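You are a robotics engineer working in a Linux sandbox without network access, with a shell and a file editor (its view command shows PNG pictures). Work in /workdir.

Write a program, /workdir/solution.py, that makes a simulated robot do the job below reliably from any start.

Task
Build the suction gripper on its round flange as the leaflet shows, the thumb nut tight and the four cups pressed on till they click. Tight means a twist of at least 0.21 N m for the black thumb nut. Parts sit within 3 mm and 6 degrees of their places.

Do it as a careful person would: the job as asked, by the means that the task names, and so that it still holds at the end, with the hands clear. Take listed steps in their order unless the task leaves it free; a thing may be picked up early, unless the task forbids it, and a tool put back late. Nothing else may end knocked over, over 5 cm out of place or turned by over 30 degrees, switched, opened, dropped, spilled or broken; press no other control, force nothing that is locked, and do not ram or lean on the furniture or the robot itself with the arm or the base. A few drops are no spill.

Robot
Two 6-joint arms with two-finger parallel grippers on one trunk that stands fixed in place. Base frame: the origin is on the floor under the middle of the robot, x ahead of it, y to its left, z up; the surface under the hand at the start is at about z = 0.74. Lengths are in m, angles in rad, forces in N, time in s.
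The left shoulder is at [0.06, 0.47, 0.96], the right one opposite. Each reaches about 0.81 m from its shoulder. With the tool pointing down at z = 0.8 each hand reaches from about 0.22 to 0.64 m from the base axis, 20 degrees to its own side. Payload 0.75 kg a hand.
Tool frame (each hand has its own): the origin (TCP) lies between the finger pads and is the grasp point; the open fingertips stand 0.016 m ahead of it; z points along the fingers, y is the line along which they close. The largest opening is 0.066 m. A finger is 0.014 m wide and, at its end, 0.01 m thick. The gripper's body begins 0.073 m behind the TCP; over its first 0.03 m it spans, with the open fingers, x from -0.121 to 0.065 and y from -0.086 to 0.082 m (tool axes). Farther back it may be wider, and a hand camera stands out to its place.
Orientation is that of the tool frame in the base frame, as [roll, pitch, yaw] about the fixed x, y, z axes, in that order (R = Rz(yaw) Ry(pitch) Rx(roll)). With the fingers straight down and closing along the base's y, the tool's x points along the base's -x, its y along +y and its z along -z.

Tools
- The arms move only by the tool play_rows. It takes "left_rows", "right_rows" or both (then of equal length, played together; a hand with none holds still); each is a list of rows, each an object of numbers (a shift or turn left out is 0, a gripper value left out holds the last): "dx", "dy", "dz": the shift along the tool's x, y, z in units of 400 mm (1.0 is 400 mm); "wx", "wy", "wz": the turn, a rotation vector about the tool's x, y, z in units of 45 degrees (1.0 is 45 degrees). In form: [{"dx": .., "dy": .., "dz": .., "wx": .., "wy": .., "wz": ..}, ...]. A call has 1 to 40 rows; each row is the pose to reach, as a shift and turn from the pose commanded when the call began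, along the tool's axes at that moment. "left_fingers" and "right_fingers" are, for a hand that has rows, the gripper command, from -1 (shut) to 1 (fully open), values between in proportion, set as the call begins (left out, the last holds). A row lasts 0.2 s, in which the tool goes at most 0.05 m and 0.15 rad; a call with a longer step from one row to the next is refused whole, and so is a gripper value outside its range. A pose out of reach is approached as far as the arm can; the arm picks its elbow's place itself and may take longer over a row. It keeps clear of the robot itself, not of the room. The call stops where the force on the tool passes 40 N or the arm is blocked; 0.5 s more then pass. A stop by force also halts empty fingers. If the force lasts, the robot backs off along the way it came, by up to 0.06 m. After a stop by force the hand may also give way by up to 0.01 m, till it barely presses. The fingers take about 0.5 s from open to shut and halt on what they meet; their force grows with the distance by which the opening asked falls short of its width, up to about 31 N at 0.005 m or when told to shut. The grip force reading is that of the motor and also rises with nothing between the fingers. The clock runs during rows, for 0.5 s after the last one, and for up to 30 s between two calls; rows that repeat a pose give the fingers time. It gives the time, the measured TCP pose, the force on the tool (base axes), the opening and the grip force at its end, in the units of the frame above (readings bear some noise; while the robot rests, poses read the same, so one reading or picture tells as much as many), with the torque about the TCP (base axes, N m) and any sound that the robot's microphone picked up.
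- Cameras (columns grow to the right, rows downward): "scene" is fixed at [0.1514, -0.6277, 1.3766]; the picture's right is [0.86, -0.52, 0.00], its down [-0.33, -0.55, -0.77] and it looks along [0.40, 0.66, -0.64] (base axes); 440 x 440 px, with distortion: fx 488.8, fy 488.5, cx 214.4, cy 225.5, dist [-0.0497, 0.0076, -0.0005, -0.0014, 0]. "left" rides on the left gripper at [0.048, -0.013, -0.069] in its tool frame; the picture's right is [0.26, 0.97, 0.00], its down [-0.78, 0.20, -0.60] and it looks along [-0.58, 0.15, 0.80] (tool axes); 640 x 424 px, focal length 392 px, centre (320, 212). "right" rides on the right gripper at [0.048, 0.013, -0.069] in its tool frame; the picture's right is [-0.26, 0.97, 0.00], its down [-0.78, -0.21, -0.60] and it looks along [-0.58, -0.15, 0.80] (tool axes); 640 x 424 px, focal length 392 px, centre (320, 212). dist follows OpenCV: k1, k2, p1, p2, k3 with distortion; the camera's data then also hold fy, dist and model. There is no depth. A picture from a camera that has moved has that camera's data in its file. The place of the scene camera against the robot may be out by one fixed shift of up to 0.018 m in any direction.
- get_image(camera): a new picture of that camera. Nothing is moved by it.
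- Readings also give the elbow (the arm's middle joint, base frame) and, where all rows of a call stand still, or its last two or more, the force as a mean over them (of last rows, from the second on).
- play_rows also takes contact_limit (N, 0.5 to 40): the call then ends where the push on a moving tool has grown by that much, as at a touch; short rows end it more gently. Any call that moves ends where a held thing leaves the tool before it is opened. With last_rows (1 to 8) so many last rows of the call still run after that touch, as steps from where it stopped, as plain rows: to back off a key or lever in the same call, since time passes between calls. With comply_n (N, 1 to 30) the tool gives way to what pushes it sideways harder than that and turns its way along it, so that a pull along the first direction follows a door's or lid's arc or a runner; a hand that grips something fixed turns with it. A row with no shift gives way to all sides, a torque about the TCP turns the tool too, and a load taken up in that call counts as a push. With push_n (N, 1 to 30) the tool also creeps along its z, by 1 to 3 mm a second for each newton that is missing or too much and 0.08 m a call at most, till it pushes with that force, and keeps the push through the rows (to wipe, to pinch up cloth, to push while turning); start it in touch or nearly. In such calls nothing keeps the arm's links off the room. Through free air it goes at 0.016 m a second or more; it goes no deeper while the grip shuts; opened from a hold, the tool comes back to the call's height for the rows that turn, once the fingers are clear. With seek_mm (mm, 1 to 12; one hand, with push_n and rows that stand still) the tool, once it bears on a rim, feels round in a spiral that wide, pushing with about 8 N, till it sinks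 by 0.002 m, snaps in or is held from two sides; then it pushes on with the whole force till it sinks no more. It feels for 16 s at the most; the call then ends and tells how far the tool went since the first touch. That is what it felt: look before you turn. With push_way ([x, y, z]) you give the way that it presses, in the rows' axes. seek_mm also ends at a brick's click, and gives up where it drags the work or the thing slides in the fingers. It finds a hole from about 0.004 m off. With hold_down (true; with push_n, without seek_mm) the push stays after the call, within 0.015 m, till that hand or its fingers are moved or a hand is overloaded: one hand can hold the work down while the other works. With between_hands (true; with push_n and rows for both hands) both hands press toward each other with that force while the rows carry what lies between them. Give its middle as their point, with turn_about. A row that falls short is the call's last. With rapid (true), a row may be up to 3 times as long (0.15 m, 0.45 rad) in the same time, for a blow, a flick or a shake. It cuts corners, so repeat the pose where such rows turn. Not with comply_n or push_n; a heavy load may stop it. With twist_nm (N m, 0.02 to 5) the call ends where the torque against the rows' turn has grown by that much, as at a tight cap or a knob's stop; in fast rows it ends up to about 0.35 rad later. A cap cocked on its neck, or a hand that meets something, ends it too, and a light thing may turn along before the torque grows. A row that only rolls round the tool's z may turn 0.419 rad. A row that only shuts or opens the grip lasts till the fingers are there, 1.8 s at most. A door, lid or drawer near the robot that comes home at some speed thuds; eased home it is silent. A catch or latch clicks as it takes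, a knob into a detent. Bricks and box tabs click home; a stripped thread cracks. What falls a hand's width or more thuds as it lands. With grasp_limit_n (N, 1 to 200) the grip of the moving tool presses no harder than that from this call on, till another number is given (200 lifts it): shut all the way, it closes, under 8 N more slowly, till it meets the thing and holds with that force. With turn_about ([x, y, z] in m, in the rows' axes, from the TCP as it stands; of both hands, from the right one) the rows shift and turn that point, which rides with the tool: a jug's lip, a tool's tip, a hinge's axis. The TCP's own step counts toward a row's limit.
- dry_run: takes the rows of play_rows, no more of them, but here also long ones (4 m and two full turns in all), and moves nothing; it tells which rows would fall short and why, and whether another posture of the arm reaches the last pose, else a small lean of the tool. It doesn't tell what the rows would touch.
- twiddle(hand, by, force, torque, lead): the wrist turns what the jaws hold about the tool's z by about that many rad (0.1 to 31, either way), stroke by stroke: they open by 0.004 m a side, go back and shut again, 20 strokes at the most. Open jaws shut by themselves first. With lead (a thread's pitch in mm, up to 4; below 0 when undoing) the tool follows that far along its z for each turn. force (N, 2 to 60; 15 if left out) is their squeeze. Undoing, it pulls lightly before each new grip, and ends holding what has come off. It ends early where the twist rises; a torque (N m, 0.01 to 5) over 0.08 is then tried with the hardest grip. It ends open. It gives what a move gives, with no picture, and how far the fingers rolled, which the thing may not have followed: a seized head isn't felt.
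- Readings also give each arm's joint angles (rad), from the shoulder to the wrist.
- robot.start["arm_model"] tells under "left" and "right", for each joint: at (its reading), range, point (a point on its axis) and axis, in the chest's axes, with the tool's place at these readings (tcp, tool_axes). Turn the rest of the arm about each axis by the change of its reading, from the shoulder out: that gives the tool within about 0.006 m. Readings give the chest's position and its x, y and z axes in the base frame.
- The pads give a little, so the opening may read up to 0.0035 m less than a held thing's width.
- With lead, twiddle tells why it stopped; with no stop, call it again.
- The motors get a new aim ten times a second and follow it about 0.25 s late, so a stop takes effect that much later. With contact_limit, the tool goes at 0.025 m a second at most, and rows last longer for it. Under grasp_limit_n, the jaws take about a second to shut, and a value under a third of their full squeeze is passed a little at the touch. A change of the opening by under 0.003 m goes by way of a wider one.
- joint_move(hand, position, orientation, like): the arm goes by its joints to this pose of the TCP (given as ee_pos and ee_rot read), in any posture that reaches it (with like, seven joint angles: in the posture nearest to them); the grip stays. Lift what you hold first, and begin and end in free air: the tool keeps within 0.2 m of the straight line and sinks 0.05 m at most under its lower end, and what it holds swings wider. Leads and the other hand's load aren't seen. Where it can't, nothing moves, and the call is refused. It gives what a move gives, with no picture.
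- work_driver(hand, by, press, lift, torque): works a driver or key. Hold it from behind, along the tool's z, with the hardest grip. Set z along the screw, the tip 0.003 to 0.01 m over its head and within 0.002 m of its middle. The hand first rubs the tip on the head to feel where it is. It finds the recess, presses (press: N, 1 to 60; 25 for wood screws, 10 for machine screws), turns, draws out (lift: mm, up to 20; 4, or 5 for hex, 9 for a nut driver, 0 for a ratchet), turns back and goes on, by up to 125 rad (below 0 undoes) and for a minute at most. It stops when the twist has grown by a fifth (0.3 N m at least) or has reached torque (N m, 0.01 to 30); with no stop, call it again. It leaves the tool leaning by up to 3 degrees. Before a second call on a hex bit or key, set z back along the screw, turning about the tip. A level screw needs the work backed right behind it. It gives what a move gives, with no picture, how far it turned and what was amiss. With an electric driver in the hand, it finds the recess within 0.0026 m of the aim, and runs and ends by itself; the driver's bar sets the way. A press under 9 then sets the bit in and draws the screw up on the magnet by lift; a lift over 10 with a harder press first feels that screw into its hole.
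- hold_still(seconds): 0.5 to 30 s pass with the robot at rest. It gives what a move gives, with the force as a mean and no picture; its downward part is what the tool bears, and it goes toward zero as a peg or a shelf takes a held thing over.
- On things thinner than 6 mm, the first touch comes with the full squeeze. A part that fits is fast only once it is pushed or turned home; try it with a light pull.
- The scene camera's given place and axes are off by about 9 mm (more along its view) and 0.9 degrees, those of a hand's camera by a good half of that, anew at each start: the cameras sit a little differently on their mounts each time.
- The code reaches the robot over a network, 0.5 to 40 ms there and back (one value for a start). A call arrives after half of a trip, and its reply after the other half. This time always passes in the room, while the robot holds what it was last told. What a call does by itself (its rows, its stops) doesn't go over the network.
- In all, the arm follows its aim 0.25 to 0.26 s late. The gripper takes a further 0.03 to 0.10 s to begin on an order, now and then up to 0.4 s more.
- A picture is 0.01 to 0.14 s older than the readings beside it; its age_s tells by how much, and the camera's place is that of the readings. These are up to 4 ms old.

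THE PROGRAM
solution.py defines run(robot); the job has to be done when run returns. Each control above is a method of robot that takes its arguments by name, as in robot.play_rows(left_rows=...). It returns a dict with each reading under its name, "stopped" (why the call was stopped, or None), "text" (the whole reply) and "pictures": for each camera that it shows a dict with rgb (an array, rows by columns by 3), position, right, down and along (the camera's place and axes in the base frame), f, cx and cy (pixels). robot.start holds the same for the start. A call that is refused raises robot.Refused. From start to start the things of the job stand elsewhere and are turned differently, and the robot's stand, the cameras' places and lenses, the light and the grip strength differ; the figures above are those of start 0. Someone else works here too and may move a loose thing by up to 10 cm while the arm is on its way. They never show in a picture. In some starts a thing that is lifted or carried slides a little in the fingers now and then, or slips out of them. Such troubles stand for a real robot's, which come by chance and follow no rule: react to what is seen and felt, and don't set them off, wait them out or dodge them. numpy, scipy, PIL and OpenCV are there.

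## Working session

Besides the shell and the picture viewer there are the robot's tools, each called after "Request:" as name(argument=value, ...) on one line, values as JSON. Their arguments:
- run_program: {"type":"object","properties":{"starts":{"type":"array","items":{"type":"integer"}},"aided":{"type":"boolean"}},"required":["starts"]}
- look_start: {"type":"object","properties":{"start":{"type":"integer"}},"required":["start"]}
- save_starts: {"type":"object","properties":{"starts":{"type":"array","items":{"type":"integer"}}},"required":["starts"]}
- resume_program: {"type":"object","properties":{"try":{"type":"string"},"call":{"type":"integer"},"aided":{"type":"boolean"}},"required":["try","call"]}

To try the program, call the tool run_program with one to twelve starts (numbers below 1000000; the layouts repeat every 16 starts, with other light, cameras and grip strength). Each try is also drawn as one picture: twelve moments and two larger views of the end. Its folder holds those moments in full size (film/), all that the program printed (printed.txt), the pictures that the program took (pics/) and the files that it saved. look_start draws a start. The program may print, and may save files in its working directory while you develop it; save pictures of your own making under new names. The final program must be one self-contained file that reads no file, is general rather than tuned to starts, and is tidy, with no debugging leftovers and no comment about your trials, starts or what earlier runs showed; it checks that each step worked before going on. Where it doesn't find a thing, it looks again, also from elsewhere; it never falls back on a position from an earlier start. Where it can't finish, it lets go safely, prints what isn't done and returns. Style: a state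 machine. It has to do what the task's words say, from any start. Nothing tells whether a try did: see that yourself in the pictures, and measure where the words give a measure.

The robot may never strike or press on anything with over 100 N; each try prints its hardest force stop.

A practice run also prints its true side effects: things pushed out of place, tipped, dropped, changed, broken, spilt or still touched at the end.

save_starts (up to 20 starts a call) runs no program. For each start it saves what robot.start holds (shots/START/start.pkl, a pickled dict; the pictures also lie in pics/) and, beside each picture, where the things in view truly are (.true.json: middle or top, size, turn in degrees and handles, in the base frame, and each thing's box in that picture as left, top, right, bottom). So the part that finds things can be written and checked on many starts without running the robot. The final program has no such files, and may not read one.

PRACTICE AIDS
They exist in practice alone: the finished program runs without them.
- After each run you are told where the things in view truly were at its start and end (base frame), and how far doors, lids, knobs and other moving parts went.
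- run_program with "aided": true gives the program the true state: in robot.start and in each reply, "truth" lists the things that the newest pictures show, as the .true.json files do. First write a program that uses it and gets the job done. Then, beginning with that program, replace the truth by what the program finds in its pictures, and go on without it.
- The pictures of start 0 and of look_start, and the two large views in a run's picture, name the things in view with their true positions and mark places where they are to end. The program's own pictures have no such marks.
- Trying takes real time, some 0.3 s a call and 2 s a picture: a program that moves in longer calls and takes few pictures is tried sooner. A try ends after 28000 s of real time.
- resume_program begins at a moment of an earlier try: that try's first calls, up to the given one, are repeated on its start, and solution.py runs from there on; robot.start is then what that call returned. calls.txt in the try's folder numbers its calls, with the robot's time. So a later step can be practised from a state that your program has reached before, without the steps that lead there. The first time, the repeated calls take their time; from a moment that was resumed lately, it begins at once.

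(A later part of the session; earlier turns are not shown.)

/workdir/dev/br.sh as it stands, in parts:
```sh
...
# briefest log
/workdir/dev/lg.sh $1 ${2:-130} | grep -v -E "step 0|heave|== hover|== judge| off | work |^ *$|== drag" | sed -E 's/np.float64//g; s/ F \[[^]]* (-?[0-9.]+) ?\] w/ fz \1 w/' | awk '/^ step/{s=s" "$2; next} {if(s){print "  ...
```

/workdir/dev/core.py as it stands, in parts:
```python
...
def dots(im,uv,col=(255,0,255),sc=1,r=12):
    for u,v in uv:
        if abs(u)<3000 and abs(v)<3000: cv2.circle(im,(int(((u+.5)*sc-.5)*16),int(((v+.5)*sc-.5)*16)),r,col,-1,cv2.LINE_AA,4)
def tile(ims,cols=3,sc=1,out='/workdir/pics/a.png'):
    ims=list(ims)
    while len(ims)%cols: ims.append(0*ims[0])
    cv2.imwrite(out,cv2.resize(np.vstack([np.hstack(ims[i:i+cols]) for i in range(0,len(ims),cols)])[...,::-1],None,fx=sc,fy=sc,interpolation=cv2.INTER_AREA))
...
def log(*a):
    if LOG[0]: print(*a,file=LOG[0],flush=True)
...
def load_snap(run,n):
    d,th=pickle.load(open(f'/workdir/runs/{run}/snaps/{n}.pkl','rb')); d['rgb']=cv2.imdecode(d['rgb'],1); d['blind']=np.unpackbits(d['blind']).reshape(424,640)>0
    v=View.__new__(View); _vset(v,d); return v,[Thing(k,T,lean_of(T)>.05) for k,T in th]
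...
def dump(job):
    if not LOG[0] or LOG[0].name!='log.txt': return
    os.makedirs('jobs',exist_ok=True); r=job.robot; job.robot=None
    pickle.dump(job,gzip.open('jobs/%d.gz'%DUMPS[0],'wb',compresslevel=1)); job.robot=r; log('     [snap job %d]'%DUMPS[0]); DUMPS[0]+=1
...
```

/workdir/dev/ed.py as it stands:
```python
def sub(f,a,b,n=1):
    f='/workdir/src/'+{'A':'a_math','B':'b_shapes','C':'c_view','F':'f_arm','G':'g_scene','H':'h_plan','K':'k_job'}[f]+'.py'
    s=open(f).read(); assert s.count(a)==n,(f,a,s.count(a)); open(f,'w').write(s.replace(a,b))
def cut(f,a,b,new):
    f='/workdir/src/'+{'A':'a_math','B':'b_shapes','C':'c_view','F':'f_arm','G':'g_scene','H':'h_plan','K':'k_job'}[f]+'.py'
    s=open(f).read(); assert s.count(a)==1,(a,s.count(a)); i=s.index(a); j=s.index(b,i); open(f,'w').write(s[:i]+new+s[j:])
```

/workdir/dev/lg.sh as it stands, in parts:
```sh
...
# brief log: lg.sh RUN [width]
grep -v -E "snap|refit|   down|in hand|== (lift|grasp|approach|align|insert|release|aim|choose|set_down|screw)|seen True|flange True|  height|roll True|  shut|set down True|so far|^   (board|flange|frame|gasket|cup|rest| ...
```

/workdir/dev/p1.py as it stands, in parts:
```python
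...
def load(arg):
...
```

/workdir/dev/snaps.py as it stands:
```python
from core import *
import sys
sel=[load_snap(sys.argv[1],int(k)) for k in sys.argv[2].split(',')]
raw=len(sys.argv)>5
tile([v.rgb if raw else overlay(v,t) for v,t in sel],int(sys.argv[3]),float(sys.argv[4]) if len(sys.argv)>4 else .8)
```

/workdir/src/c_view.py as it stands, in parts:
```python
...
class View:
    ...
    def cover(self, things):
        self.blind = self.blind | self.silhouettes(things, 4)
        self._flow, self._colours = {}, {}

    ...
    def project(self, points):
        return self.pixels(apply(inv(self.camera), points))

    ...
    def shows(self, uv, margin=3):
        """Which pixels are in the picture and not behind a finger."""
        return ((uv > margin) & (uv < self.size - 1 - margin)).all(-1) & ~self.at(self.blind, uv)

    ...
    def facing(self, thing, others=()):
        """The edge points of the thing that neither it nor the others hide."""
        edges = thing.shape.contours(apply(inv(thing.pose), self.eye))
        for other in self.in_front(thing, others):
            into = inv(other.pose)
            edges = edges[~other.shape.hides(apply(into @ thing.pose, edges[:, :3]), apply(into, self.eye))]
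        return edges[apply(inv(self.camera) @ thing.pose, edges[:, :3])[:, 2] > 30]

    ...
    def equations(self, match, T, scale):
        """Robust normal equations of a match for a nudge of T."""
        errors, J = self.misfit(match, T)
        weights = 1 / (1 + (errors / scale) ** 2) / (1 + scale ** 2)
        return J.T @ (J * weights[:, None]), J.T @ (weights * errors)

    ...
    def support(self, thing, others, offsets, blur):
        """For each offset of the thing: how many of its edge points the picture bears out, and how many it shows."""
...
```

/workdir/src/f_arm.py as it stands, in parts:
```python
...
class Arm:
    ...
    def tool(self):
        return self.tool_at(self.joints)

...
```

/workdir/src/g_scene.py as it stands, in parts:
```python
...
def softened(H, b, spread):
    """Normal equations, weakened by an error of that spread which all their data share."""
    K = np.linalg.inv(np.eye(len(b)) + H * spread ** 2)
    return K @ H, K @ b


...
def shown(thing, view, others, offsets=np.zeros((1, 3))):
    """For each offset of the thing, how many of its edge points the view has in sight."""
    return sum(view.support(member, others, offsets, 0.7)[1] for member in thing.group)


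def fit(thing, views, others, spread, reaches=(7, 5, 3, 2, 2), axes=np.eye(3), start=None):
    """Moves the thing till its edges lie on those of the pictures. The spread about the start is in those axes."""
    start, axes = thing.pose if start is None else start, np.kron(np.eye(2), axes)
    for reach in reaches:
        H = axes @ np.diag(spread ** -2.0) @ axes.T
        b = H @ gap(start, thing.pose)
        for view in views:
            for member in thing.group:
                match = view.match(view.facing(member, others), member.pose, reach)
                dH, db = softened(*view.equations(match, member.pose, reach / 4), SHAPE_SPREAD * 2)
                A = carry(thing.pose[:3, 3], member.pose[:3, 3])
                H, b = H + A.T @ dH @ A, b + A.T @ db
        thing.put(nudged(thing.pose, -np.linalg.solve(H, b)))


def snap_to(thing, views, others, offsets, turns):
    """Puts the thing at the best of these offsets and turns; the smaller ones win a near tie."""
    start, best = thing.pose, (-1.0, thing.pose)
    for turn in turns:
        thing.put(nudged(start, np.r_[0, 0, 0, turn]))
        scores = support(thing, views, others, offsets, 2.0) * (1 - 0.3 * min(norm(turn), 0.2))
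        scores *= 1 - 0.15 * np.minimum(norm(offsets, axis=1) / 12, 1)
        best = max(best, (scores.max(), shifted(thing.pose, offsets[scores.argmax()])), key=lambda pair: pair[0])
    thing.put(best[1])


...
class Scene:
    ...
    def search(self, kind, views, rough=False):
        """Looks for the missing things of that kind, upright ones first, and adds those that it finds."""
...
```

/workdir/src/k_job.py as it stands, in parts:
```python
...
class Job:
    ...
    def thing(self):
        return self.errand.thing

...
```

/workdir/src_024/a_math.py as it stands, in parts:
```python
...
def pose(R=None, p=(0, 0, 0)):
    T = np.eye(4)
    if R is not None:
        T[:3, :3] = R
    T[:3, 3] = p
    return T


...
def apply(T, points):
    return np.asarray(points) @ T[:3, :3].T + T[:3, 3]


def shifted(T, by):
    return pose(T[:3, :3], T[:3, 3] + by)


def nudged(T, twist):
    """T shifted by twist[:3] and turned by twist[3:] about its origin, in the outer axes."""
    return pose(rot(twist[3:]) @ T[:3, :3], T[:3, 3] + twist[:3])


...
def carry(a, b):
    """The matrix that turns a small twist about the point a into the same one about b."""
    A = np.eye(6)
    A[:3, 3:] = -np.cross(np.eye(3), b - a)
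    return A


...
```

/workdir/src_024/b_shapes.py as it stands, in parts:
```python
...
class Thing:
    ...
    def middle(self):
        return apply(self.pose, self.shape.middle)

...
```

View /workdir/pics/a.png

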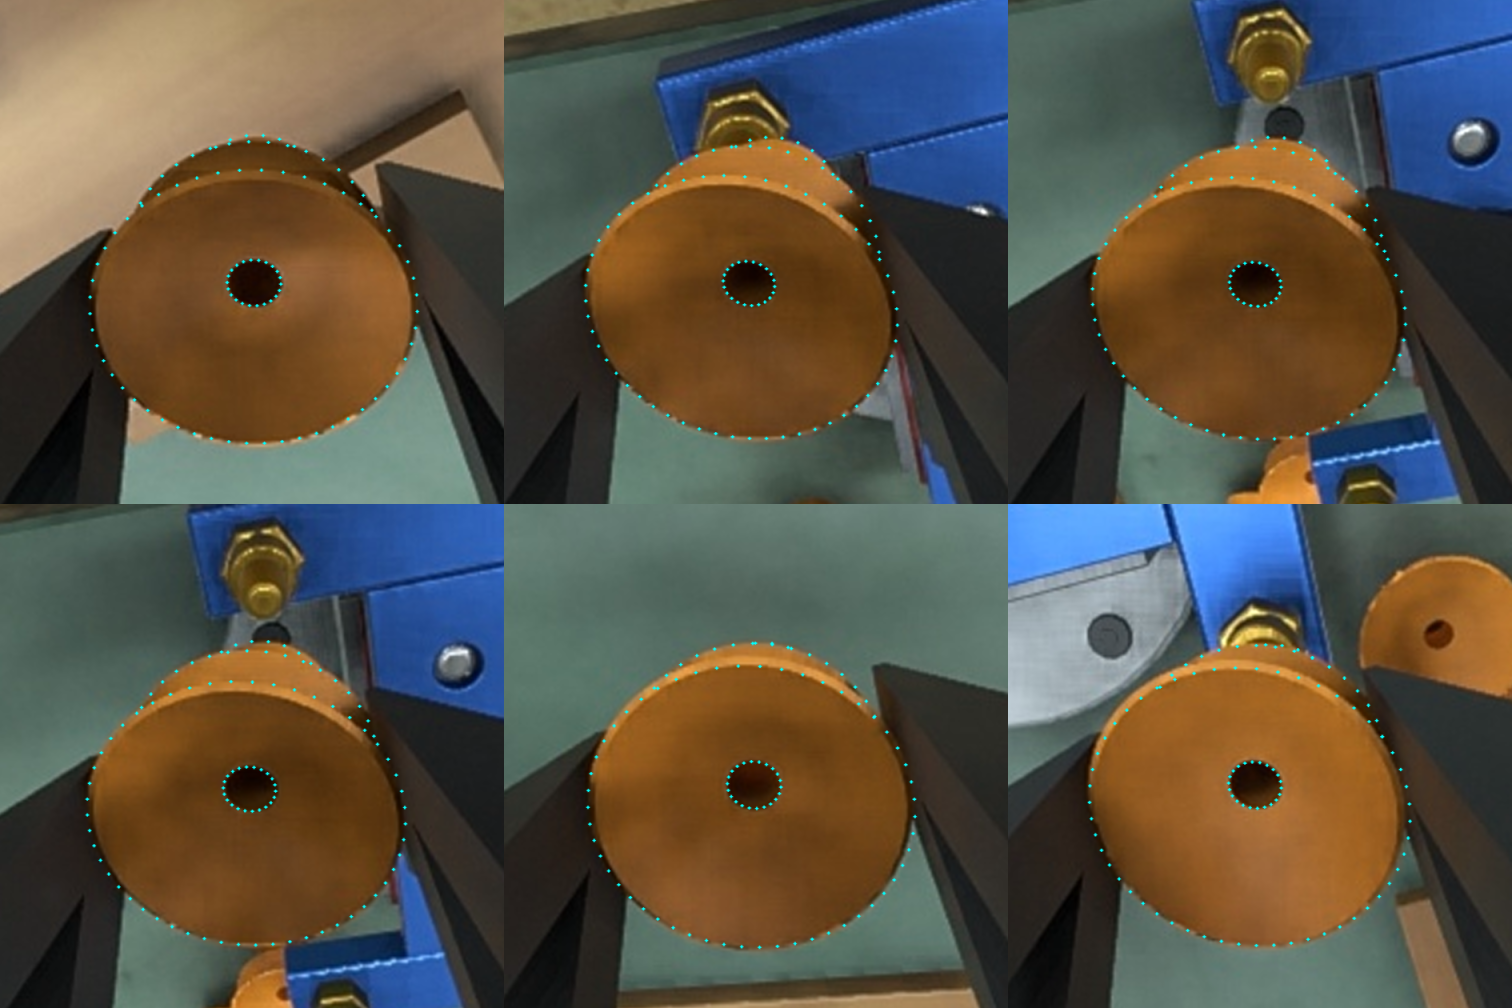

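```bash
cd /workdir/dev; export OMP_NUM_THREADS=1 OPENBLAS_NUM_THREADS=1; grep -n "start=" ../src/*.py | head; python3 - <<'E'
from ed import *
cut('G','def fit(thing','def snap_to','''def fit(thing, views, others, spread, reaches=(7, 5, 3, 2, 2), axes=np.eye(3), pivot=(0, 0, 0)):
    """Moves the thing till its edges lie on those of the pictures.

    The spread tells how far it may shift along those axes and turn about that point of it.
    """
    at, axes = pose(None, pivot), np.kron(np.eye(2), axes)
    start = thing.pose @ at
    for reach in reaches:
        here = thing.pose @ at
        H = axes @ np.diag(spread ** -2.0) @ axes.T
        b = H @ gap(start, here)
        for view in views:
            for member in thing.group:
                match = view.match(view.facing(member, others), member.pose, reach)
                dH, db = softened(*view.equations(match, member.pose, reach / 4), SHAPE_SPREAD * 2)
                A = carry(here[:3, 3], member.pose[:3, 3])
                H, b = H + A.T @ dH @ A, b + A.T @ db
        thing.put(nudged(here, -np.linalg.solve(H, b)) @ inv(at))


''')
E
cat > h4.py <<'E'
from core import *
import sys,re
def hand_snaps(run,kind):
    L=open(f'/workdir/runs/{run}/log.txt').read().split('\n'); cur=None; out=[]
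    for i,l in enumerate(L):
        if 'errand' in l and 'none' not in l: cur=l.split()[2]; seat='seat' in l; out.append(None)
        if 'in hand' in l and cur==kind and seat: out.append(int(re.search(r'snap (\d+)',L[i+1])[1]))
    return out
def broad(t,v):
    T0=t.pose.copy(); A=v.tool[:3,:3]; cand=[]; res=[]
    for tx in np.arange(-.18,.19,.09):
      for tilt in np.arange(-.27,.28,.09):
        piv=apply(T0,(0,0,27)); T=pose(None,piv)@pose(rot(A[:,1]*tilt+A[:,0]*tx))@pose(None,-piv)@T0; t.pose=T
        S=np.array([(x,0,z) for x in np.arange(-4.,5,1) for z in np.arange(-8.,11)])@A.T
        sc=support(t,[v],[t],S,2.0); cand.append((sc.max(),shifted(T,S[sc.argmax()])))
    for _,T in sorted(cand,key=lambda c:-c[0])[:6]:
        t.pose=T; fit(t,[v],[t],np.array([3,1,5,.2,.2,.2]),axes=A,pivot=(0,0,27)); res.append((support(t,[v],[t])[0],t.pose.copy()))
    t.pose=T0; return max(res,key=lambda r:r[0])
def show(v,T):
    H=inv(v.tool)@T; return '%5.1f %5.1f %5.1f ax %5.1f %5.1f'%(*apply(H,(0,0,27)),*np.degrees(np.arcsin(H[:2,2])))
if __name__=='__main__':
  R={}
  for run in sys.argv[1:]:
    for n in hand_snaps(run,'cup'):
        if n is None: continue
        v,th=load_snap(run,n); t=th[-1]; R[run,n]=broad(t,v)
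  pickle.dump(R,open('/tmp/broad_%s.pkl'%sys.argv[1],'wb'))
E
(python3 h4.py 024_start54 024_start55 024_start57 024_start60 & python3 h4.py 024_start62 024_start61 024_start64 023_start53 023_start56; wait)
cat > h5.py <<'E'
from h4 import *
R={}
for f in glob.glob('/tmp/broad_*.pkl'): R.update(pickle.load(open(f,'rb')))
for (run,n),(s,T) in R.items():
    v,th=load_snap(run,n); t=th[-1]; s0=support(t,[v],[t])[0]; T0=t.pose
    if run[-2:] in sys.argv[1:]: print(run[-2:],n,'old %.2f'%s0,show(v,T0),'| %.2f'%s,show(v,T))
E
python3 h5.py 55 57 60 61
```

```text
../src/g_scene.py:43:def fit(thing, views, others, spread, reaches=(7, 5, 3, 2, 2), axes=np.eye(3), start=None):
55 69 old 0.66   1.6  -0.0   3.1 ax   1.2   0.0 | 0.79   0.8  -0.4   2.6 ax  -2.3  -0.7
55 70 old 0.71   0.9  -0.0   2.7 ax  -0.6   0.2 | 0.76   1.2   0.0   2.3 ax  -0.5   3.1
55 71 old 0.72   0.8  -0.0   2.9 ax  -0.9   0.2 | 0.76   1.3   0.0   2.2 ax  -0.9   3.2
55 77 old 0.75   2.1   0.0   2.9 ax -15.3   0.2 | 0.77   2.1   0.0   3.0 ax -15.2   0.6
55 78 old 0.77   2.1   0.0   3.2 ax -15.3   0.2 | 0.79   2.0   0.0   3.2 ax -15.4   0.6
55 79 old 0.74   2.1   0.0   3.2 ax -15.3   0.2 | 0.76   2.1   0.1   3.1 ax -15.5   1.0
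55 85 old 0.76   2.0   0.0   1.3 ax -22.7  -0.1 | 0.78   1.9   0.1   1.6 ax -22.7  -0.6
55 86 old 0.77   2.0   0.0   1.3 ax -22.8  -0.1 | 0.79   2.0   0.1   1.5 ax -22.8  -0.5
55 87 old 0.76   2.1   0.0   1.3 ax -22.7  -0.2 | 0.78   2.2   0.1   1.2 ax -22.8  -0.5
55 88 old 0.74   2.1   0.0   1.3 ax -22.8  -0.1 | 0.76   2.1   0.1   1.4 ax -22.6  -0.5
55 89 old 0.72   2.1   0.0   1.3 ax -22.8  -0.2 | 0.73   2.3   0.1   0.9 ax -23.3  -0.7
55 93 old 0.75   2.1   0.0   1.3 ax -22.8  -0.1 | 0.76   2.1   0.1   1.3 ax -22.9  -0.5
55 94 old 0.70   2.1   0.0   1.3 ax -22.8  -0.1 | 0.72   2.2   0.1   1.3 ax -22.9  -0.4
55 95 old 0.76   2.1   0.0   1.3 ax -22.7  -0.1 | 0.78   2.1   0.1   1.4 ax -22.8  -0.5
55 96 old 0.75   2.1   0.0   1.3 ax -22.6  -0.2 | 0.76   2.1   0.1   1.4 ax -22.6  -0.7
55 97 old 0.77   2.1   0.0   1.3 ax -22.7  -0.1 | 0.76   2.1   0.1   1.4 ax -22.8  -0.4
55 98 old 0.72   2.1   0.0   1.3 ax -22.8  -0.2 | 0.74   2.3   0.1   1.0 ax -23.2  -0.6
55 102 old 0.77   2.1   0.0   1.3 ax -22.7  -0.1 | 0.79   2.1   0.1   1.5 ax -22.8  -0.6
55 103 old 0.71   2.1   0.0   1.4 ax -22.7  -0.1 | 0.72   2.1   0.1   1.4 ax -22.8  -0.4
55 104 old 0.76   2.1   0.0   1.4 ax -22.7  -0.1 | 0.78   2.1   0.1   1.5 ax -22.7  -0.5
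55 115 old 0.75   1.5   0.0   3.0 ax  -7.9   0.1 | 0.76   1.5   0.1   3.1 ax  -7.7   0.6
55 116 old 0.77   1.6   0.0   2.9 ax  -7.8   0.1 | 0.78   1.6   0.0   2.8 ax  -7.8   0.9
55 117 old 0.76   1.6   0.0   2.8 ax  -7.9   0.1 | 0.77   1.6   0.0   2.8 ax  -7.9   0.8
57 79 old 0.76   1.3   0.0   3.3 ax  -0.9   0.0 | 0.77   1.0   0.0   3.7 ax  -0.6  -0.2
57 80 old 0.69   1.4   0.0   2.9 ax  -0.8  -0.0 | 0.73   0.6  -0.3   3.6 ax  -2.6  -3.7
57 81 old 0.72   1.4   0.0   3.0 ax  -0.9  -0.0 | 0.73   1.1   0.0   3.4 ax  -0.6  -0.9
57 92 old 0.76   1.7   0.1   3.3 ax  -1.0   0.0 | 0.78   1.4   0.1   3.5 ax  -1.1  -1.0
57 93 old 0.72   1.9   0.1   3.1 ax  -0.4   0.1 | 0.76   1.6   0.1   3.1 ax  -1.2  -0.9
57 94 old 0.73   1.9   0.1   3.0 ax  -0.6   0.1 | 0.76   1.5   0.0   3.2 ax  -1.2  -1.7
57 105 old 0.76   1.0   0.0   3.0 ax  -1.0  -0.0 | 0.78   0.6   0.0   3.6 ax  -0.3  -0.7
57 106 old 0.73   1.1   0.1   2.9 ax  -1.0  -0.0 | 0.77   0.9   0.1   3.1 ax  -0.7  -0.5
57 107 old 0.70   1.1   0.1   2.8 ax  -1.2  -0.1 | 0.72   0.8   0.1   3.1 ax  -0.7  -0.6
57 118 old 0.73   1.9  -0.1   3.4 ax  -8.2   0.2 | 0.77   1.6   0.0   3.7 ax  -7.9   1.9
57 119 old 0.73   2.0  -0.1   3.2 ax  -8.3   0.2 | 0.76   1.7   0.0   3.4 ax  -8.0   1.9
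57 120 old 0.74   2.0  -0.1   3.2 ax  -8.2   0.1 | 0.76   1.7  -0.0   3.5 ax  -8.1   1.7
60 65 old 0.80   2.6   0.0   2.1 ax  -0.9  -0.0 | 0.80   2.5   0.1   2.1 ax  -0.7   0.0
60 66 old 0.79   2.5   0.0   2.2 ax  -1.0  -0.1 | 0.79   2.5   0.0   2.2 ax  -1.0  -0.6
60 67 old 0.79   2.5   0.0   2.1 ax  -1.0  -0.1 | 0.80   2.5   0.0   2.2 ax  -0.9  -0.5
60 73 old 0.70   1.6   0.0   0.7 ax   7.1   0.0 | 0.80   1.1   0.1   1.0 ax   7.0  -0.4
60 74 old 0.77   0.6   0.0   1.6 ax   7.6   0.0 | 0.78   0.8   0.1   1.2 ax   6.4  -0.8
60 75 old 0.77   0.6   0.1   1.8 ax   8.0   0.0 | 0.78   0.6   0.2   1.7 ax   7.8  -0.7
60 81 old 0.73   1.6   0.0   3.7 ax  22.6   0.1 | 0.74   1.7   0.1   3.6 ax  22.6   2.4
60 82 old 0.71   1.5   0.0   3.7 ax  22.1   0.1 | 0.74   1.6   0.1   3.6 ax  22.2   3.1
60 83 old 0.72   1.5   0.0   3.7 ax  22.2   0.1 | 0.75   1.6   0.2   3.6 ax  22.6   3.3
60 89 old 0.49   0.4  -0.0   2.4 ax -36.6   0.2 | 0.65   0.1   0.0   2.4 ax -37.3   1.4
60 90 old 0.55   0.4  -0.0   2.4 ax -37.0   0.2 | 0.69   0.0   0.0   2.6 ax -37.3   0.9
60 91 old 0.55   0.4  -0.0   2.3 ax -36.9   0.2 | 0.69   0.1   0.0   2.3 ax -37.3   1.4
61 85 old 0.80   1.8   0.0   4.2 ax   6.6   0.1 | 0.80   1.8   0.1   4.2 ax   6.6   0.5
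61 86 old 0.69   2.0   0.0   3.3 ax   6.7   0.1 | 0.74   1.6  -0.1   3.1 ax   1.9  -1.0
61 87 old 0.76   2.0   0.0   3.3 ax   6.5   0.0 | 0.77   1.9  -0.4   2.9 ax   2.7  -3.7
61 98 old 0.76   3.0   0.1   3.6 ax   6.2   0.1 | 0.79   4.0  -0.2   2.2 ax   3.4  -3.0
61 99 old 0.71   3.0   0.1   3.1 ax   6.3   0.1 | 0.78   4.1  -0.2   1.3 ax   2.3  -1.7
61 100 old 0.73   2.9   0.2   3.2 ax   6.2   0.1 | 0.78   4.0  -0.2   1.4 ax   2.4  -1.9
61 111 old 0.75  -0.9   0.0   2.5 ax  -8.0   0.0 | 0.75  -1.2   0.1   3.1 ax  -7.5  -0.1
61 112 old 0.75  -0.8   0.0   2.4 ax  -7.8   0.0 | 0.76  -1.2  -0.0   2.8 ax  -8.2  -0.8
61 113 old 0.74  -0.9   0.0   2.5 ax  -7.9   0.0 | 0.74  -1.2   0.0   2.9 ax  -8.1  -0.7
61 124 old 0.77   3.2  -0.1   2.2 ax   8.4  -0.1 | 0.80   2.0  -0.2   2.2 ax   2.8  -1.4
61 125 old 0.67   3.5  -0.1   1.5 ax   9.2  -0.0 | 0.78   1.9  -0.2   2.1 ax   3.8  -2.3
61 126 old 0.67   3.6  -0.1   1.4 ax   8.8  -0.1 | 0.78   2.2  -0.3   1.3 ax   2.3  -1.4
```

```bash
cd /workdir; n=$(grep -n "snap 85\]" runs/024_start55/log.txt | cut -d: -f1); sed -n "$((n-12)),$((n+150))p" runs/024_start55/log.txt | grep -v -E "refit|== |   down|in hand" | sed -E 's/np.float64//g; s/ M \[[^]]*\]//; s/ +/ /g; s/ g [0-9]+//' | cut -c1-110 | head -110
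```

```text
 seen True [-0.1 0.4 0.1] sup 0.81
 [snap 83]
 seen True [ 0.1 -0.3 0. ] sup 0.80
 [snap 84]
 shut [ 0.6 -0. -1.2] F [ 1.6 -2.3 0.3] w 30.6
 [snap 85]
 [snap 86]
 flange False [0. 0. 0. 0.] sup 0.35
 [snap 87]
 [snap 88]
 [snap 89]
 work [ 0.021 -0.017 0.083 0.001] sup 0.76
 [snap 90]
 [snap 91]
 [snap 92]
 [snap 93]
 aside [-60. -20. 10.]
 [snap 94]
 flange True [ 0.222 -0.013 0.05 -0.006] sup 0.63
 [snap 95]
 flange False [0. 0. 0. 0.] sup 0.36
 [snap 96]
 [snap 97]
 [snap 98]
 work [-0.445 -0.053 -0.129 0.004] sup 0.77
 [snap 99]
 [snap 100]
 [snap 101]
 [snap 102]
 aside [-60. -20. 10.]
 [snap 103]
 flange True [ 0.406 -0.048 0.04 -0.002] sup 0.62
 [snap 104]
 flange True [-1.452 2.347 0.017 -0.041] sup 0.44
 step 0 [-0.3 -1. 10.4] F [-1.9 1.3 0.6] w 30.6 
 step 0 [-0.6 -0.6 7. ] F [-2.6 2.4 1.2] w 30.6 
 step 0 [0.4 0.4 4.5] F [-2.8 2.6 1.4] w 30.6 
 step 0 [1. 0.1 4.1] F [-1.6 1.2 2.4] w 30.6 
 step 0 [0.9 0.1 2.2] F [0.1 0. 1.1] w 30.6 
 step 0 [1.2 0. 1.5] F [-0.3 1.7 2.2] w 30.6 
 step 0 [ 0.1 -0.1 0.1] F [-0.5 1. 3. ] w 30.6 heard: snap
 work [ 2.04 -2.846 0.024 0.068] sup 0.71
 [snap 105]
 [snap 106]
 [snap 107]
 height [ 0.057 0.084 -0.065 -0.003 -0.001 0. ] sup 0.84
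 CHECK [('cup', (-0.1))]
 [snap job 12]
 so far none | other r cup (630,-103) cost 9.9 take 4.7 lean 37 open 16 slant 37 -> (array([335., -10.]), 0)
 errand r cup (630,-103) cost 10.9 take 4.7 lean 37 open 16 slant 37 -> (array([335., -10.]), 0)
 seen True [0. 0.1 0. ] sup 0.83
 [snap 108]
 seen True [-0.5 -0.2 0. ] sup 0.81
 [snap 109]
 shut [1. 0.5 0.8] F [4.5 3.2 0. ] w 30.2
 [snap 110]
 [snap 111]
 set down True [ 0.4 -0. -0. ] sup 0.81
 [snap 112]
 [snap job 13]
 errand l cup (335,-10) cost 0.5 take 0.3 lean 7 open 16 slant 7 -> seat
 seen True [-0.1 -0.1 0. ] sup 0.77
 [snap 113]
 seen True [-0.2 -0.2 0. ] sup 0.76
 [snap 114]
 shut [-0.3 -0.9 0.3] F [-0.6 0.2 0.3] w 30.6
 [snap 115]
 [snap 116]
 flange True [ 0.043 -0.175 0.023 0.004] sup 0.63
 [snap 117]
 flange True [-0.009 -0.031 0.007 0.002] sup 0.75
 step 0 [-0.3 0. 9.9] F [-2. 2.4 0.1] w 30.6 
 step 0 [ 0.7 -0.2 9. ] F [-2.2 2.5 0.9] w 30.6 
 step 0 [ 0.8 -0.3 8. ] F [-4.2 1.9 0.3] w 30.6 
 step 0 [ 0.1 -0.2 4.5] F [-4. 2.8 1.6] w 30.6 
```

```bash
cd /workdir/dev; export OMP_NUM_THREADS=1 OPENBLAS_NUM_THREADS=1; python3 snaps.py 024_start55 86,94,95,104 2 1.2
```

```text
(no output)
```

View /workdir/pics/a.png

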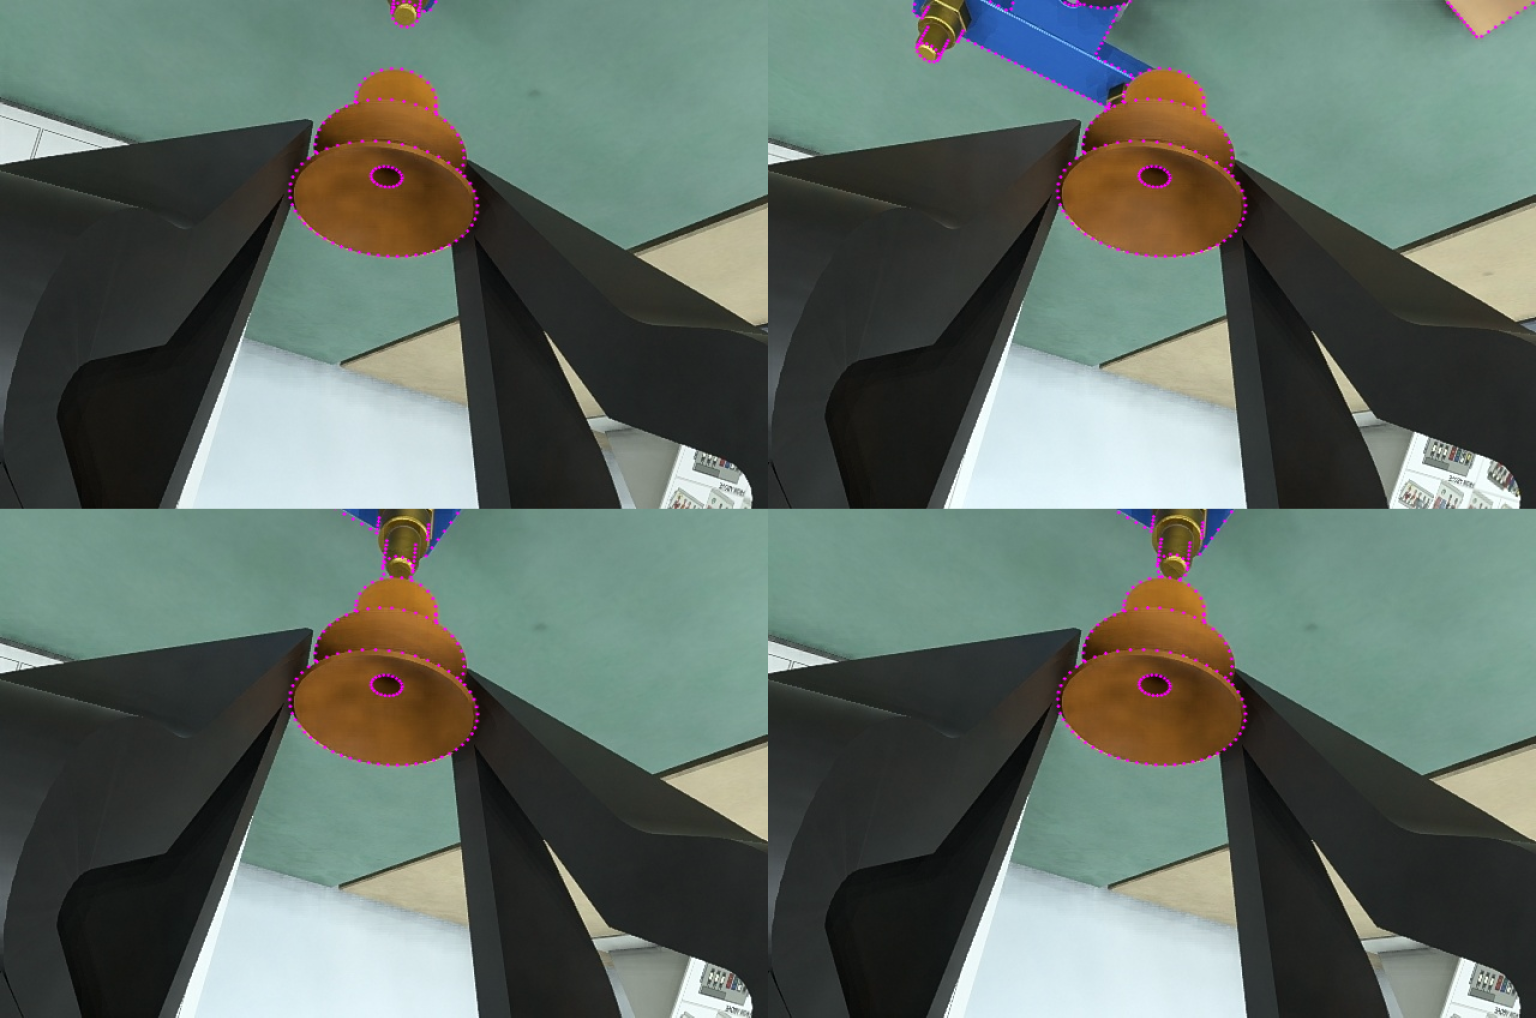

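```bash
cd /workdir/dev; export OMP_NUM_THREADS=1 OPENBLAS_NUM_THREADS=1; cat > h5.py <<'E'
from h4 import *
R={}
for f in glob.glob('/tmp/broad_*.pkl'): R.update(pickle.load(open(f,'rb')))
for n in (86,94,95,104,116,117):
    v,th=load_snap('024_start55',n); v.cover(th[-1:]); print(n,sum(shown(t,v,th)[0] for t in th[:-1] if t.middle[2]>770),end='; ')
print()
SP=np.array([1,.3,2,.08,.08,.01])
for (run,n),(s,T) in R.items():
    v,th=load_snap(run,n); t=th[-1]; s0=support(t,[v],[t])[0]; T0=t.pose; A=v.tool[:3,:3]
    fit(t,[v],[t],SP,axes=A,pivot=(0,0,27)); s1=support(t,[v],[t])[0]; T1=t.pose
    if norm(gap(T,T1)[:3])>1.2 or s-s1>.04: print(run[-2:],n,'old %.2f'%s0,show(v,T0),'| %.2f'%s1,show(v,T1),'| %.2f'%s,show(v,T))
print(len(R))
E
python3 h5.py
```

```text
86 26.0; 94 105.0; 95 42.0; 104 42.0; 116 75.0; 117 65.0; 
54 70 old 0.18   2.5  -0.0   1.6 ax   1.2  -0.0 | 0.18   2.5  -0.1   1.4 ax   1.0   0.1 | 0.72   1.6  -0.0   6.4 ax  -0.6  -9.7
54 71 old 0.51   0.7   0.1   8.6 ax  -0.8   0.0 | 0.71   1.0   0.2   7.1 ax  -2.5  -6.4 | 0.75   1.6  -0.0   6.5 ax  -0.6  -9.7
54 83 old 0.67   2.9   0.0   2.4 ax   9.5   0.1 | 0.72   2.6   0.1   2.7 ax  10.6   0.1 | 0.77   1.9  -0.3   2.0 ax   3.6  -4.5
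54 84 old 0.34   3.0   0.1   3.0 ax   8.5   0.1 | 0.57   2.6   0.2   4.0 ax  12.9  -3.5 | 0.74   0.6   0.2   4.2 ax   4.3  -6.5
54 85 old 0.34   3.0   0.1   3.0 ax   8.7   0.1 | 0.63   2.9   0.2   3.2 ax  12.0  -5.9 | 0.78   0.9   0.3   3.6 ax   3.4  -6.7
54 87 old 0.53   1.5   0.1   4.3 ax   7.7   0.0 | 0.73   1.5   0.1   3.3 ax   6.1  -8.8 | 0.72   0.1   0.1   5.1 ax   5.1  -5.3
54 88 old 0.57   1.8   0.1   4.2 ax   9.0   0.1 | 0.68   1.5   0.2   4.3 ax  12.8  -3.5 | 0.76   1.6   0.0   2.7 ax   6.7  -8.7
54 89 old 0.46   2.1   0.1   3.8 ax   8.9   0.1 | 0.65   1.9   0.2   3.9 ax  12.8  -4.3 | 0.74   0.5   0.2   4.0 ax   5.3  -5.2
54 90 old 0.68   0.1  -0.0   4.7 ax   6.7  -0.1 | 0.72   0.3   0.0   4.0 ax   5.3  -4.1 | 0.73  -1.0  -0.3   6.8 ax  11.0  -4.1
54 91 old 0.66   0.1  -0.0   4.7 ax   6.8  -0.1 | 0.69   0.4   0.1   3.8 ax   5.2  -4.1 | 0.72  -1.0  -0.3   6.8 ax  10.9  -4.2
54 92 old 0.71   0.0  -0.0   4.4 ax   6.9  -0.1 | 0.74   0.4   0.0   3.4 ax   5.1  -4.4 | 0.77   1.1   0.3   2.0 ax   2.8  -5.0
54 93 old 0.68   0.1   0.0   4.3 ax   7.1  -0.1 | 0.70   0.3   0.0   3.7 ax   5.7  -4.3 | 0.70  -1.0  -0.3   6.3 ax  10.7  -4.7
54 94 old 0.70   0.1   0.0   4.2 ax   6.7  -0.0 | 0.74   0.4   0.1   3.0 ax   4.6  -4.2 | 0.77   1.4   0.0   1.8 ax   5.4  -7.1
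54 95 old 0.68   0.0  -0.0   4.3 ax   6.8  -0.1 | 0.71   0.4   0.1   3.1 ax   4.6  -4.1 | 0.72   0.8  -0.1   2.0 ax   2.7  -7.4
54 96 old 0.58   1.2   0.1   3.2 ax   8.4   0.1 | 0.69   1.5   0.1   1.6 ax   6.9  -5.3 | 0.76   1.8   0.1   0.5 ax   4.0  -7.4
54 108 old 0.62   3.4  -0.0   3.5 ax   6.5  -0.0 | 0.62   3.3  -0.0   3.6 ax   6.5  -0.4 | 0.63   2.7  -0.1   3.5 ax   2.2  -0.5
54 109 old 0.74   3.3  -0.0   3.7 ax   6.5  -0.0 | 0.74   3.2  -0.0   3.8 ax   6.6   0.0 | 0.77   1.4  -0.0   6.8 ax   7.7   4.3
54 110 old 0.75   3.3  -0.0   3.7 ax   6.5  -0.0 | 0.75   3.2  -0.0   3.8 ax   6.8  -0.2 | 0.78   2.2   0.1   5.0 ax   5.4   3.0
54 146 old 0.52   1.9  -0.1   0.7 ax  29.8  -0.1 | 0.56   2.1  -0.1   0.2 ax  31.1  -3.5 | 0.58   2.4  -0.5  -0.1 ax  30.9 -10.8
54 147 old 0.62   1.6   0.0   1.0 ax  29.7   0.0 | 0.67   2.0   0.1  -0.4 ax  28.1  -5.9 | 0.73   2.8  -0.2  -1.5 ax  27.7 -12.0
54 148 old 0.62   1.5  -0.0   0.7 ax  29.4   0.0 | 0.72   2.0   0.0  -0.5 ax  28.5  -6.3 | 0.76   2.8  -0.1  -1.4 ax  28.3 -10.6
54 149 old 0.62   1.6  -0.1   0.6 ax  29.4  -0.1 | 0.63   2.2  -0.1  -1.2 ax  25.3  -2.7 | 0.76   2.9  -0.3  -2.9 ax  16.7  -9.7
54 150 old 0.64   1.7  -0.1   0.5 ax  29.6  -0.1 | 0.66   2.3  -0.1  -1.3 ax  24.6  -2.9 | 0.74   3.1  -0.2  -3.4 ax  15.9  -9.5
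54 151 old 0.62   1.6  -0.1   0.9 ax  29.6  -0.0 | 0.63   2.3  -0.0  -0.9 ax  24.5  -1.1 | 0.73   3.8  -0.1  -3.4 ax  18.8  -8.8
54 152 old 0.58   1.7  -0.0   0.5 ax  29.5   0.0 | 0.60   2.3   0.0  -1.0 ax  25.1  -1.2 | 0.75   3.0  -0.2  -3.1 ax  14.5  -8.9
54 153 old 0.54   1.8   0.0   0.9 ax  30.2   0.0 | 0.66   2.4   0.1  -0.4 ax  24.3  -0.2 | 0.76   3.7   0.3  -4.1 ax  11.4  -6.0
54 154 old 0.53   1.9   0.0   0.7 ax  30.3   0.0 | 0.61   2.5   0.1  -0.6 ax  24.8  -0.4 | 0.78   3.5   0.1  -3.7 ax  12.4  -6.7
54 155 old 0.40   2.5   0.1   2.0 ax  31.7   0.1 | 0.54   3.0   0.1   1.3 ax  24.7   0.9 | 0.63   3.7   0.5  -0.9 ax  16.9   1.8
54 156 old 0.37   2.5   0.1   1.9 ax  31.7   0.1 | 0.54   3.0   0.1   1.2 ax  23.6   0.6 | 0.61   3.7   0.5  -1.1 ax  16.4   1.4
54 157 old 0.38   2.5   0.1   2.0 ax  31.7   0.1 | 0.55   3.0   0.1   1.3 ax  23.9   1.0 | 0.62   3.8   0.6  -1.2 ax  16.3   2.0
54 158 old 0.37   2.5   0.1   2.0 ax  31.7   0.1 | 0.56   2.9   0.1   1.3 ax  24.0   0.9 | 0.63   3.6   0.4  -0.6 ax  17.3   2.1
54 159 old 0.40   2.3   0.1   2.0 ax  31.1   0.1 | 0.60   2.7   0.2   1.4 ax  24.3   1.1 | 0.71   3.8   0.6  -1.4 ax  16.1   1.9
54 178 old 0.71   2.5  -0.1   1.4 ax  36.7  -0.1 | 0.73   2.8  -0.1   0.9 ax  33.8  -1.8 | 0.75   4.1  -0.1  -0.5 ax  36.7  -3.4
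54 179 old 0.63   2.6  -0.1   1.3 ax  36.9  -0.1 | 0.67   2.9  -0.1   0.8 ax  34.6  -2.0 | 0.67   4.3  -0.2  -0.8 ax  36.0  -4.1
55 69 old 0.66   1.6  -0.0   3.1 ax   1.2   0.0 | 0.79   1.3  -0.0   2.5 ax  -0.4   3.2 | 0.79   0.8  -0.4   2.6 ax  -2.3  -0.7
57 80 old 0.69   1.4   0.0   2.9 ax  -0.8  -0.0 | 0.70   1.3   0.0   3.0 ax  -0.7  -0.1 | 0.73   0.6  -0.3   3.6 ax  -2.6  -3.7
62 65 old 0.74   2.0   0.1   3.5 ax  20.4   0.1 | 0.75   2.1   0.1   3.1 ax  22.3   1.5 | 0.75   1.0   0.2   4.1 ax  17.9  -0.2
62 66 old 0.54   1.6  -0.0   4.4 ax  19.8  -0.0 | 0.69   1.3  -0.1   5.0 ax  23.2   8.2 | 0.74   1.5   0.2   4.7 ax  22.5  11.5
62 67 old 0.53   1.7  -0.1   4.5 ax  20.2  -0.1 | 0.67   1.3  -0.1   5.3 ax  23.8   7.8 | 0.72   0.8   0.1   5.9 ax  23.5   8.5
62 73 old 0.57   1.6  -0.0   4.3 ax  19.6   0.0 | 0.69   1.4  -0.0   4.9 ax  23.1   7.8 | 0.73   1.7   0.2   4.2 ax  22.1  10.8
62 74 old 0.56   1.7  -0.0   4.3 ax  19.7  -0.0 | 0.72   1.5  -0.1   4.5 ax  22.6   8.1 | 0.76   1.7   0.2   4.1 ax  22.1  10.7
62 75 old 0.57   1.6  -0.0   4.4 ax  19.5   0.0 | 0.70   1.4  -0.0   4.8 ax  22.8   7.6 | 0.73   1.7   0.2   4.2 ax  22.0  10.4
62 77 old 0.54   1.6  -0.0   4.4 ax  19.5   0.0 | 0.70   1.4  -0.1   4.9 ax  22.8   7.2 | 0.72   1.6   0.2   4.4 ax  22.1  10.3
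62 78 old 0.61   1.6  -0.0   4.4 ax  19.5   0.0 | 0.77   1.2  -0.0   5.1 ax  22.8   7.1 | 0.78   1.9   0.1   3.6 ax  21.8  11.0
62 91 old 0.64   3.4   0.1   2.0 ax  35.0   0.1 | 0.73   3.5   0.1   1.6 ax  34.8   4.5 | 0.75   3.6   0.4   1.5 ax  34.5   8.8
62 96 old 0.68   3.4   0.0   1.8 ax  35.1   0.0 | 0.76   4.0   0.0  -0.1 ax  32.6   7.0 | 0.77   3.1   0.3   0.5 ax  28.5   9.2
62 97 old 0.70   3.5   0.0   1.7 ax  35.0   0.0 | 0.78   4.0   0.0  -0.2 ax  32.4   6.9 | 0.78   3.1   0.3   0.6 ax  28.6   8.9
62 100 old 0.65   3.7   0.1   1.6 ax  35.5   0.1 | 0.75   3.9   0.0   1.0 ax  35.3   6.4 | 0.77   4.5   0.0  -0.7 ax  32.3   9.2
62 101 old 0.67   3.7   0.0   1.7 ax  35.4   0.0 | 0.78   4.1  -0.0   0.1 ax  33.1   7.0 | 0.78   3.5   0.3   0.3 ax  29.0  10.1
62 102 old 0.64   3.7   0.0   1.8 ax  35.6   0.1 | 0.75   4.0  -0.0   0.9 ax  35.5   6.1 | 0.77   3.6   0.3   0.1 ax  29.3  10.4
62 103 old 0.65   3.7   0.1   1.8 ax  35.6   0.1 | 0.77   4.0  -0.0   0.6 ax  34.7   6.4 | 0.78   3.5   0.3   0.2 ax  29.3  10.4
62 104 old 0.60   3.5   0.1   2.3 ax  35.9   0.1 | 0.72   3.3   0.1   2.1 ax  35.2   5.0 | 0.73   3.0   0.3   1.6 ax  31.4   7.7
62 111 old 0.75   2.4   0.1   1.5 ax  37.2   0.1 | 0.75   2.7   0.1   1.1 ax  36.5  -0.7 | 0.76   2.9   0.3   1.0 ax  39.8   2.7
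62 112 old 0.71   2.3   0.0   1.5 ax  36.7   0.0 | 0.73   2.5   0.1   1.0 ax  36.0  -1.3 | 0.75   3.4   0.2  -1.0 ax  33.2   3.4
62 113 old 0.73   2.3   0.0   1.4 ax  36.3  -0.0 | 0.76   2.3   0.0   1.0 ax  33.7  -1.8 | 0.77   2.2   0.2   0.2 ax  30.9   0.6
62 124 old 0.75   1.6   0.0   2.1 ax  -0.8  -0.0 | 0.75   1.7   0.1   1.9 ax  -1.0  -0.3 | 0.76   1.2  -0.2   2.1 ax  -3.8  -3.1
61 86 old 0.69   2.0   0.0   3.3 ax   6.7   0.1 | 0.69   2.2   0.0   3.1 ax   6.4   0.2 | 0.74   1.6  -0.1   3.1 ax   1.9  -1.0
61 87 old 0.76   2.0   0.0   3.3 ax   6.5   0.0 | 0.75   2.2   0.0   3.1 ax   6.1   0.2 | 0.77   1.9  -0.4   2.9 ax   2.7  -3.7
61 98 old 0.76   3.0   0.1   3.6 ax   6.2   0.1 | 0.79   3.1   0.1   3.6 ax   5.1  -1.5 | 0.79   4.0  -0.2   2.2 ax   3.4  -3.0
61 99 old 0.71   3.0   0.1   3.1 ax   6.3   0.1 | 0.75   3.1   0.2   3.1 ax   5.3   0.3 | 0.78   4.1  -0.2   1.3 ax   2.3  -1.7
61 100 old 0.73   2.9   0.2   3.2 ax   6.2   0.1 | 0.75   3.1   0.2   3.1 ax   5.2   0.4 | 0.78   4.0  -0.2   1.4 ax   2.4  -1.9
61 124 old 0.77   3.2  -0.1   2.2 ax   8.4  -0.1 | 0.78   2.7  -0.1   2.8 ax   9.6  -1.6 | 0.80   2.0  -0.2   2.2 ax   2.8  -1.4
61 125 old 0.67   3.5  -0.1   1.5 ax   9.2  -0.0 | 0.69   3.3  -0.1   1.7 ax  10.1   0.1 | 0.78   1.9  -0.2   2.1 ax   3.8  -2.3
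61 126 old 0.67   3.6  -0.1   1.4 ax   8.8  -0.1 | 0.69   3.2  -0.1   1.9 ax  10.8  -0.0 | 0.78   2.2  -0.3   1.3 ax   2.3  -1.4
64 84 old 0.70   1.4   0.1   3.0 ax  30.4   0.1 | 0.70   1.4   0.1   3.0 ax  30.4  -0.7 | 0.70   0.6   0.4   3.2 ax  25.8   1.1
64 90 old 0.51   2.8   0.0   2.4 ax -27.8  -0.0 | 0.56   2.6  -0.0   2.6 ax -27.5  -0.3 | 0.68   1.9  -0.1   2.7 ax -29.5  -0.5
64 91 old 0.48   2.8   0.0   2.3 ax -28.5  -0.0 | 0.53   2.6   0.0   2.5 ax -28.1  -0.4 | 0.62   1.9   0.0   2.6 ax -30.0  -0.4
64 92 old 0.52   2.7   0.0   2.4 ax -28.6  -0.0 | 0.56   2.6   0.0   2.5 ax -28.2  -0.4 | 0.66   1.8   0.1   3.0 ax -29.7   0.2
166
```

```bash
cd /workdir/dev; export OMP_NUM_THREADS=1 OPENBLAS_NUM_THREADS=1; cat > z4.py <<'E'
from core import *
import sys
# closest side views of cups
C=[]
for run in sys.argv[1:]:
    for f in glob.glob(f'/workdir/runs/{run}/snaps/*.pkl'):
        n=int(os.path.basename(f)[:-4]); d,th=pickle.load(open(f,'rb'))
        for i,(k,T) in enumerate(th):
            if k=='cup':
                e=apply(inv(T),d['camera'][:3,3])-(0,0,20); ang=math.degrees(math.acos(e[2]/norm(e)))
                if 62<ang<110 and norm(e)<150: C.append((norm(e),ang,run,n,i))
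C.sort(); ims=[]
for dist,ang,run,n,i in C[:40]:
    v,th=load_snap(run,n); t=th[i]; c=v.project(t.middle)
    if not v.shows(c[None],70)[0] or support(t,[v],th)[0]<.6: continue
    print(round(dist),round(ang),run,n); r=int(26*v.f/dist); c=np.clip(c.astype(int),r,v.size-r); im=cv2.resize(v.rgb,None,fx=4,fy=4,interpolation=cv2.INTER_CUBIC); dots(im,v.project(apply(t.pose,v.facing(t)[:,:3])),(0,255,255),4,20)
    ims.append(cv2.resize(im[(c[1]-r)*4:(c[1]+r)*4,(c[0]-r)*4:(c[0]+r)*4],(700,700),interpolation=cv2.INTER_AREA))
    if len(ims)==4: break
tile(ims,2,1)
E
python3 z4.py 024_start54 024_start62 024_start64 024_start60
```

```text
145 70 024_start54 127
145 107 024_start54 15
```

View /workdir/pics/a.png

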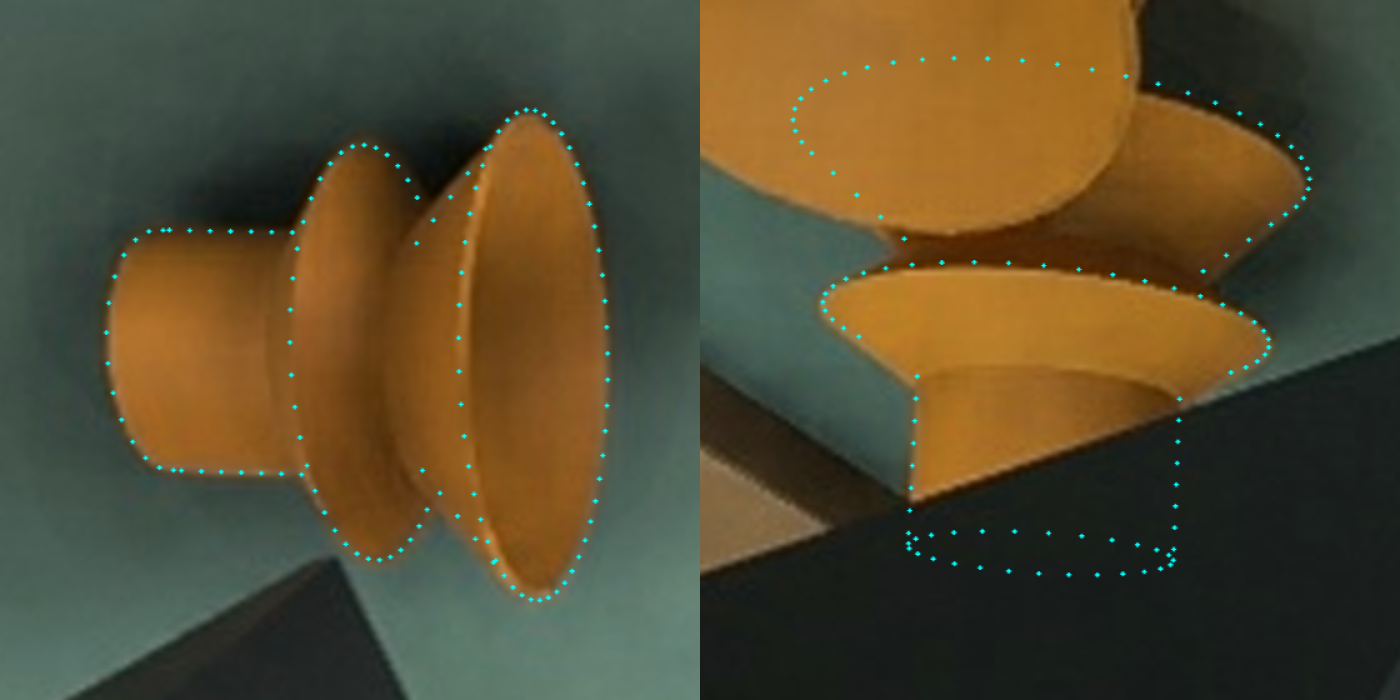

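```bash
cd /workdir/runs; for r in 02[1-4]_*; do awk -v r=$r '/errand/{e=$3; tg=$NF} /^== /{ps=s; s=$2; pt=t; t=$NF; if(s=="lift")tl=t} /slipped/{print r, e, ps, "dt", t-tl, $(NF-2)} /found/ && f{print "     ",$0; f=0} /slipped/{f=1}' $r/log.txt; done | cut -c1-100 | head -60; echo; for r in 02[1-4]_*; do echo -n "$r:$(grep -c '== lift' $r/log.txt) "; done
```

```text
021_start35 flange lift dt 3 7.2
         found flange [391.4  -3.  777. ] lean 0
021_start35 cup set_down dt 202 0.3
         found cup [341.3  22.2 825.4] lean 0
021_start49 cup align dt 432 0.2
         found cup [ 303.3 -152.2  753. ] lean 69
021_start49 cup align dt 289 0.0
         found cup [ 303.3 -152.2  753. ] lean 69
023_start48 gasket align dt 73 0.0

021_start32:10 021_start35:17 021_start36:12 021_start37:6 021_start38:18 021_start41:3 021_start43:8 021_start49:18 022_start37:0 022_start41:0 023_start48:5 023_start53:11 023_start56:9 023_start58:8 024_start54:17 024_start55:13 024_start57:17 024_start60:11 024_start61:18 024_start62:12 024_start63:0 024_start64:14 
```

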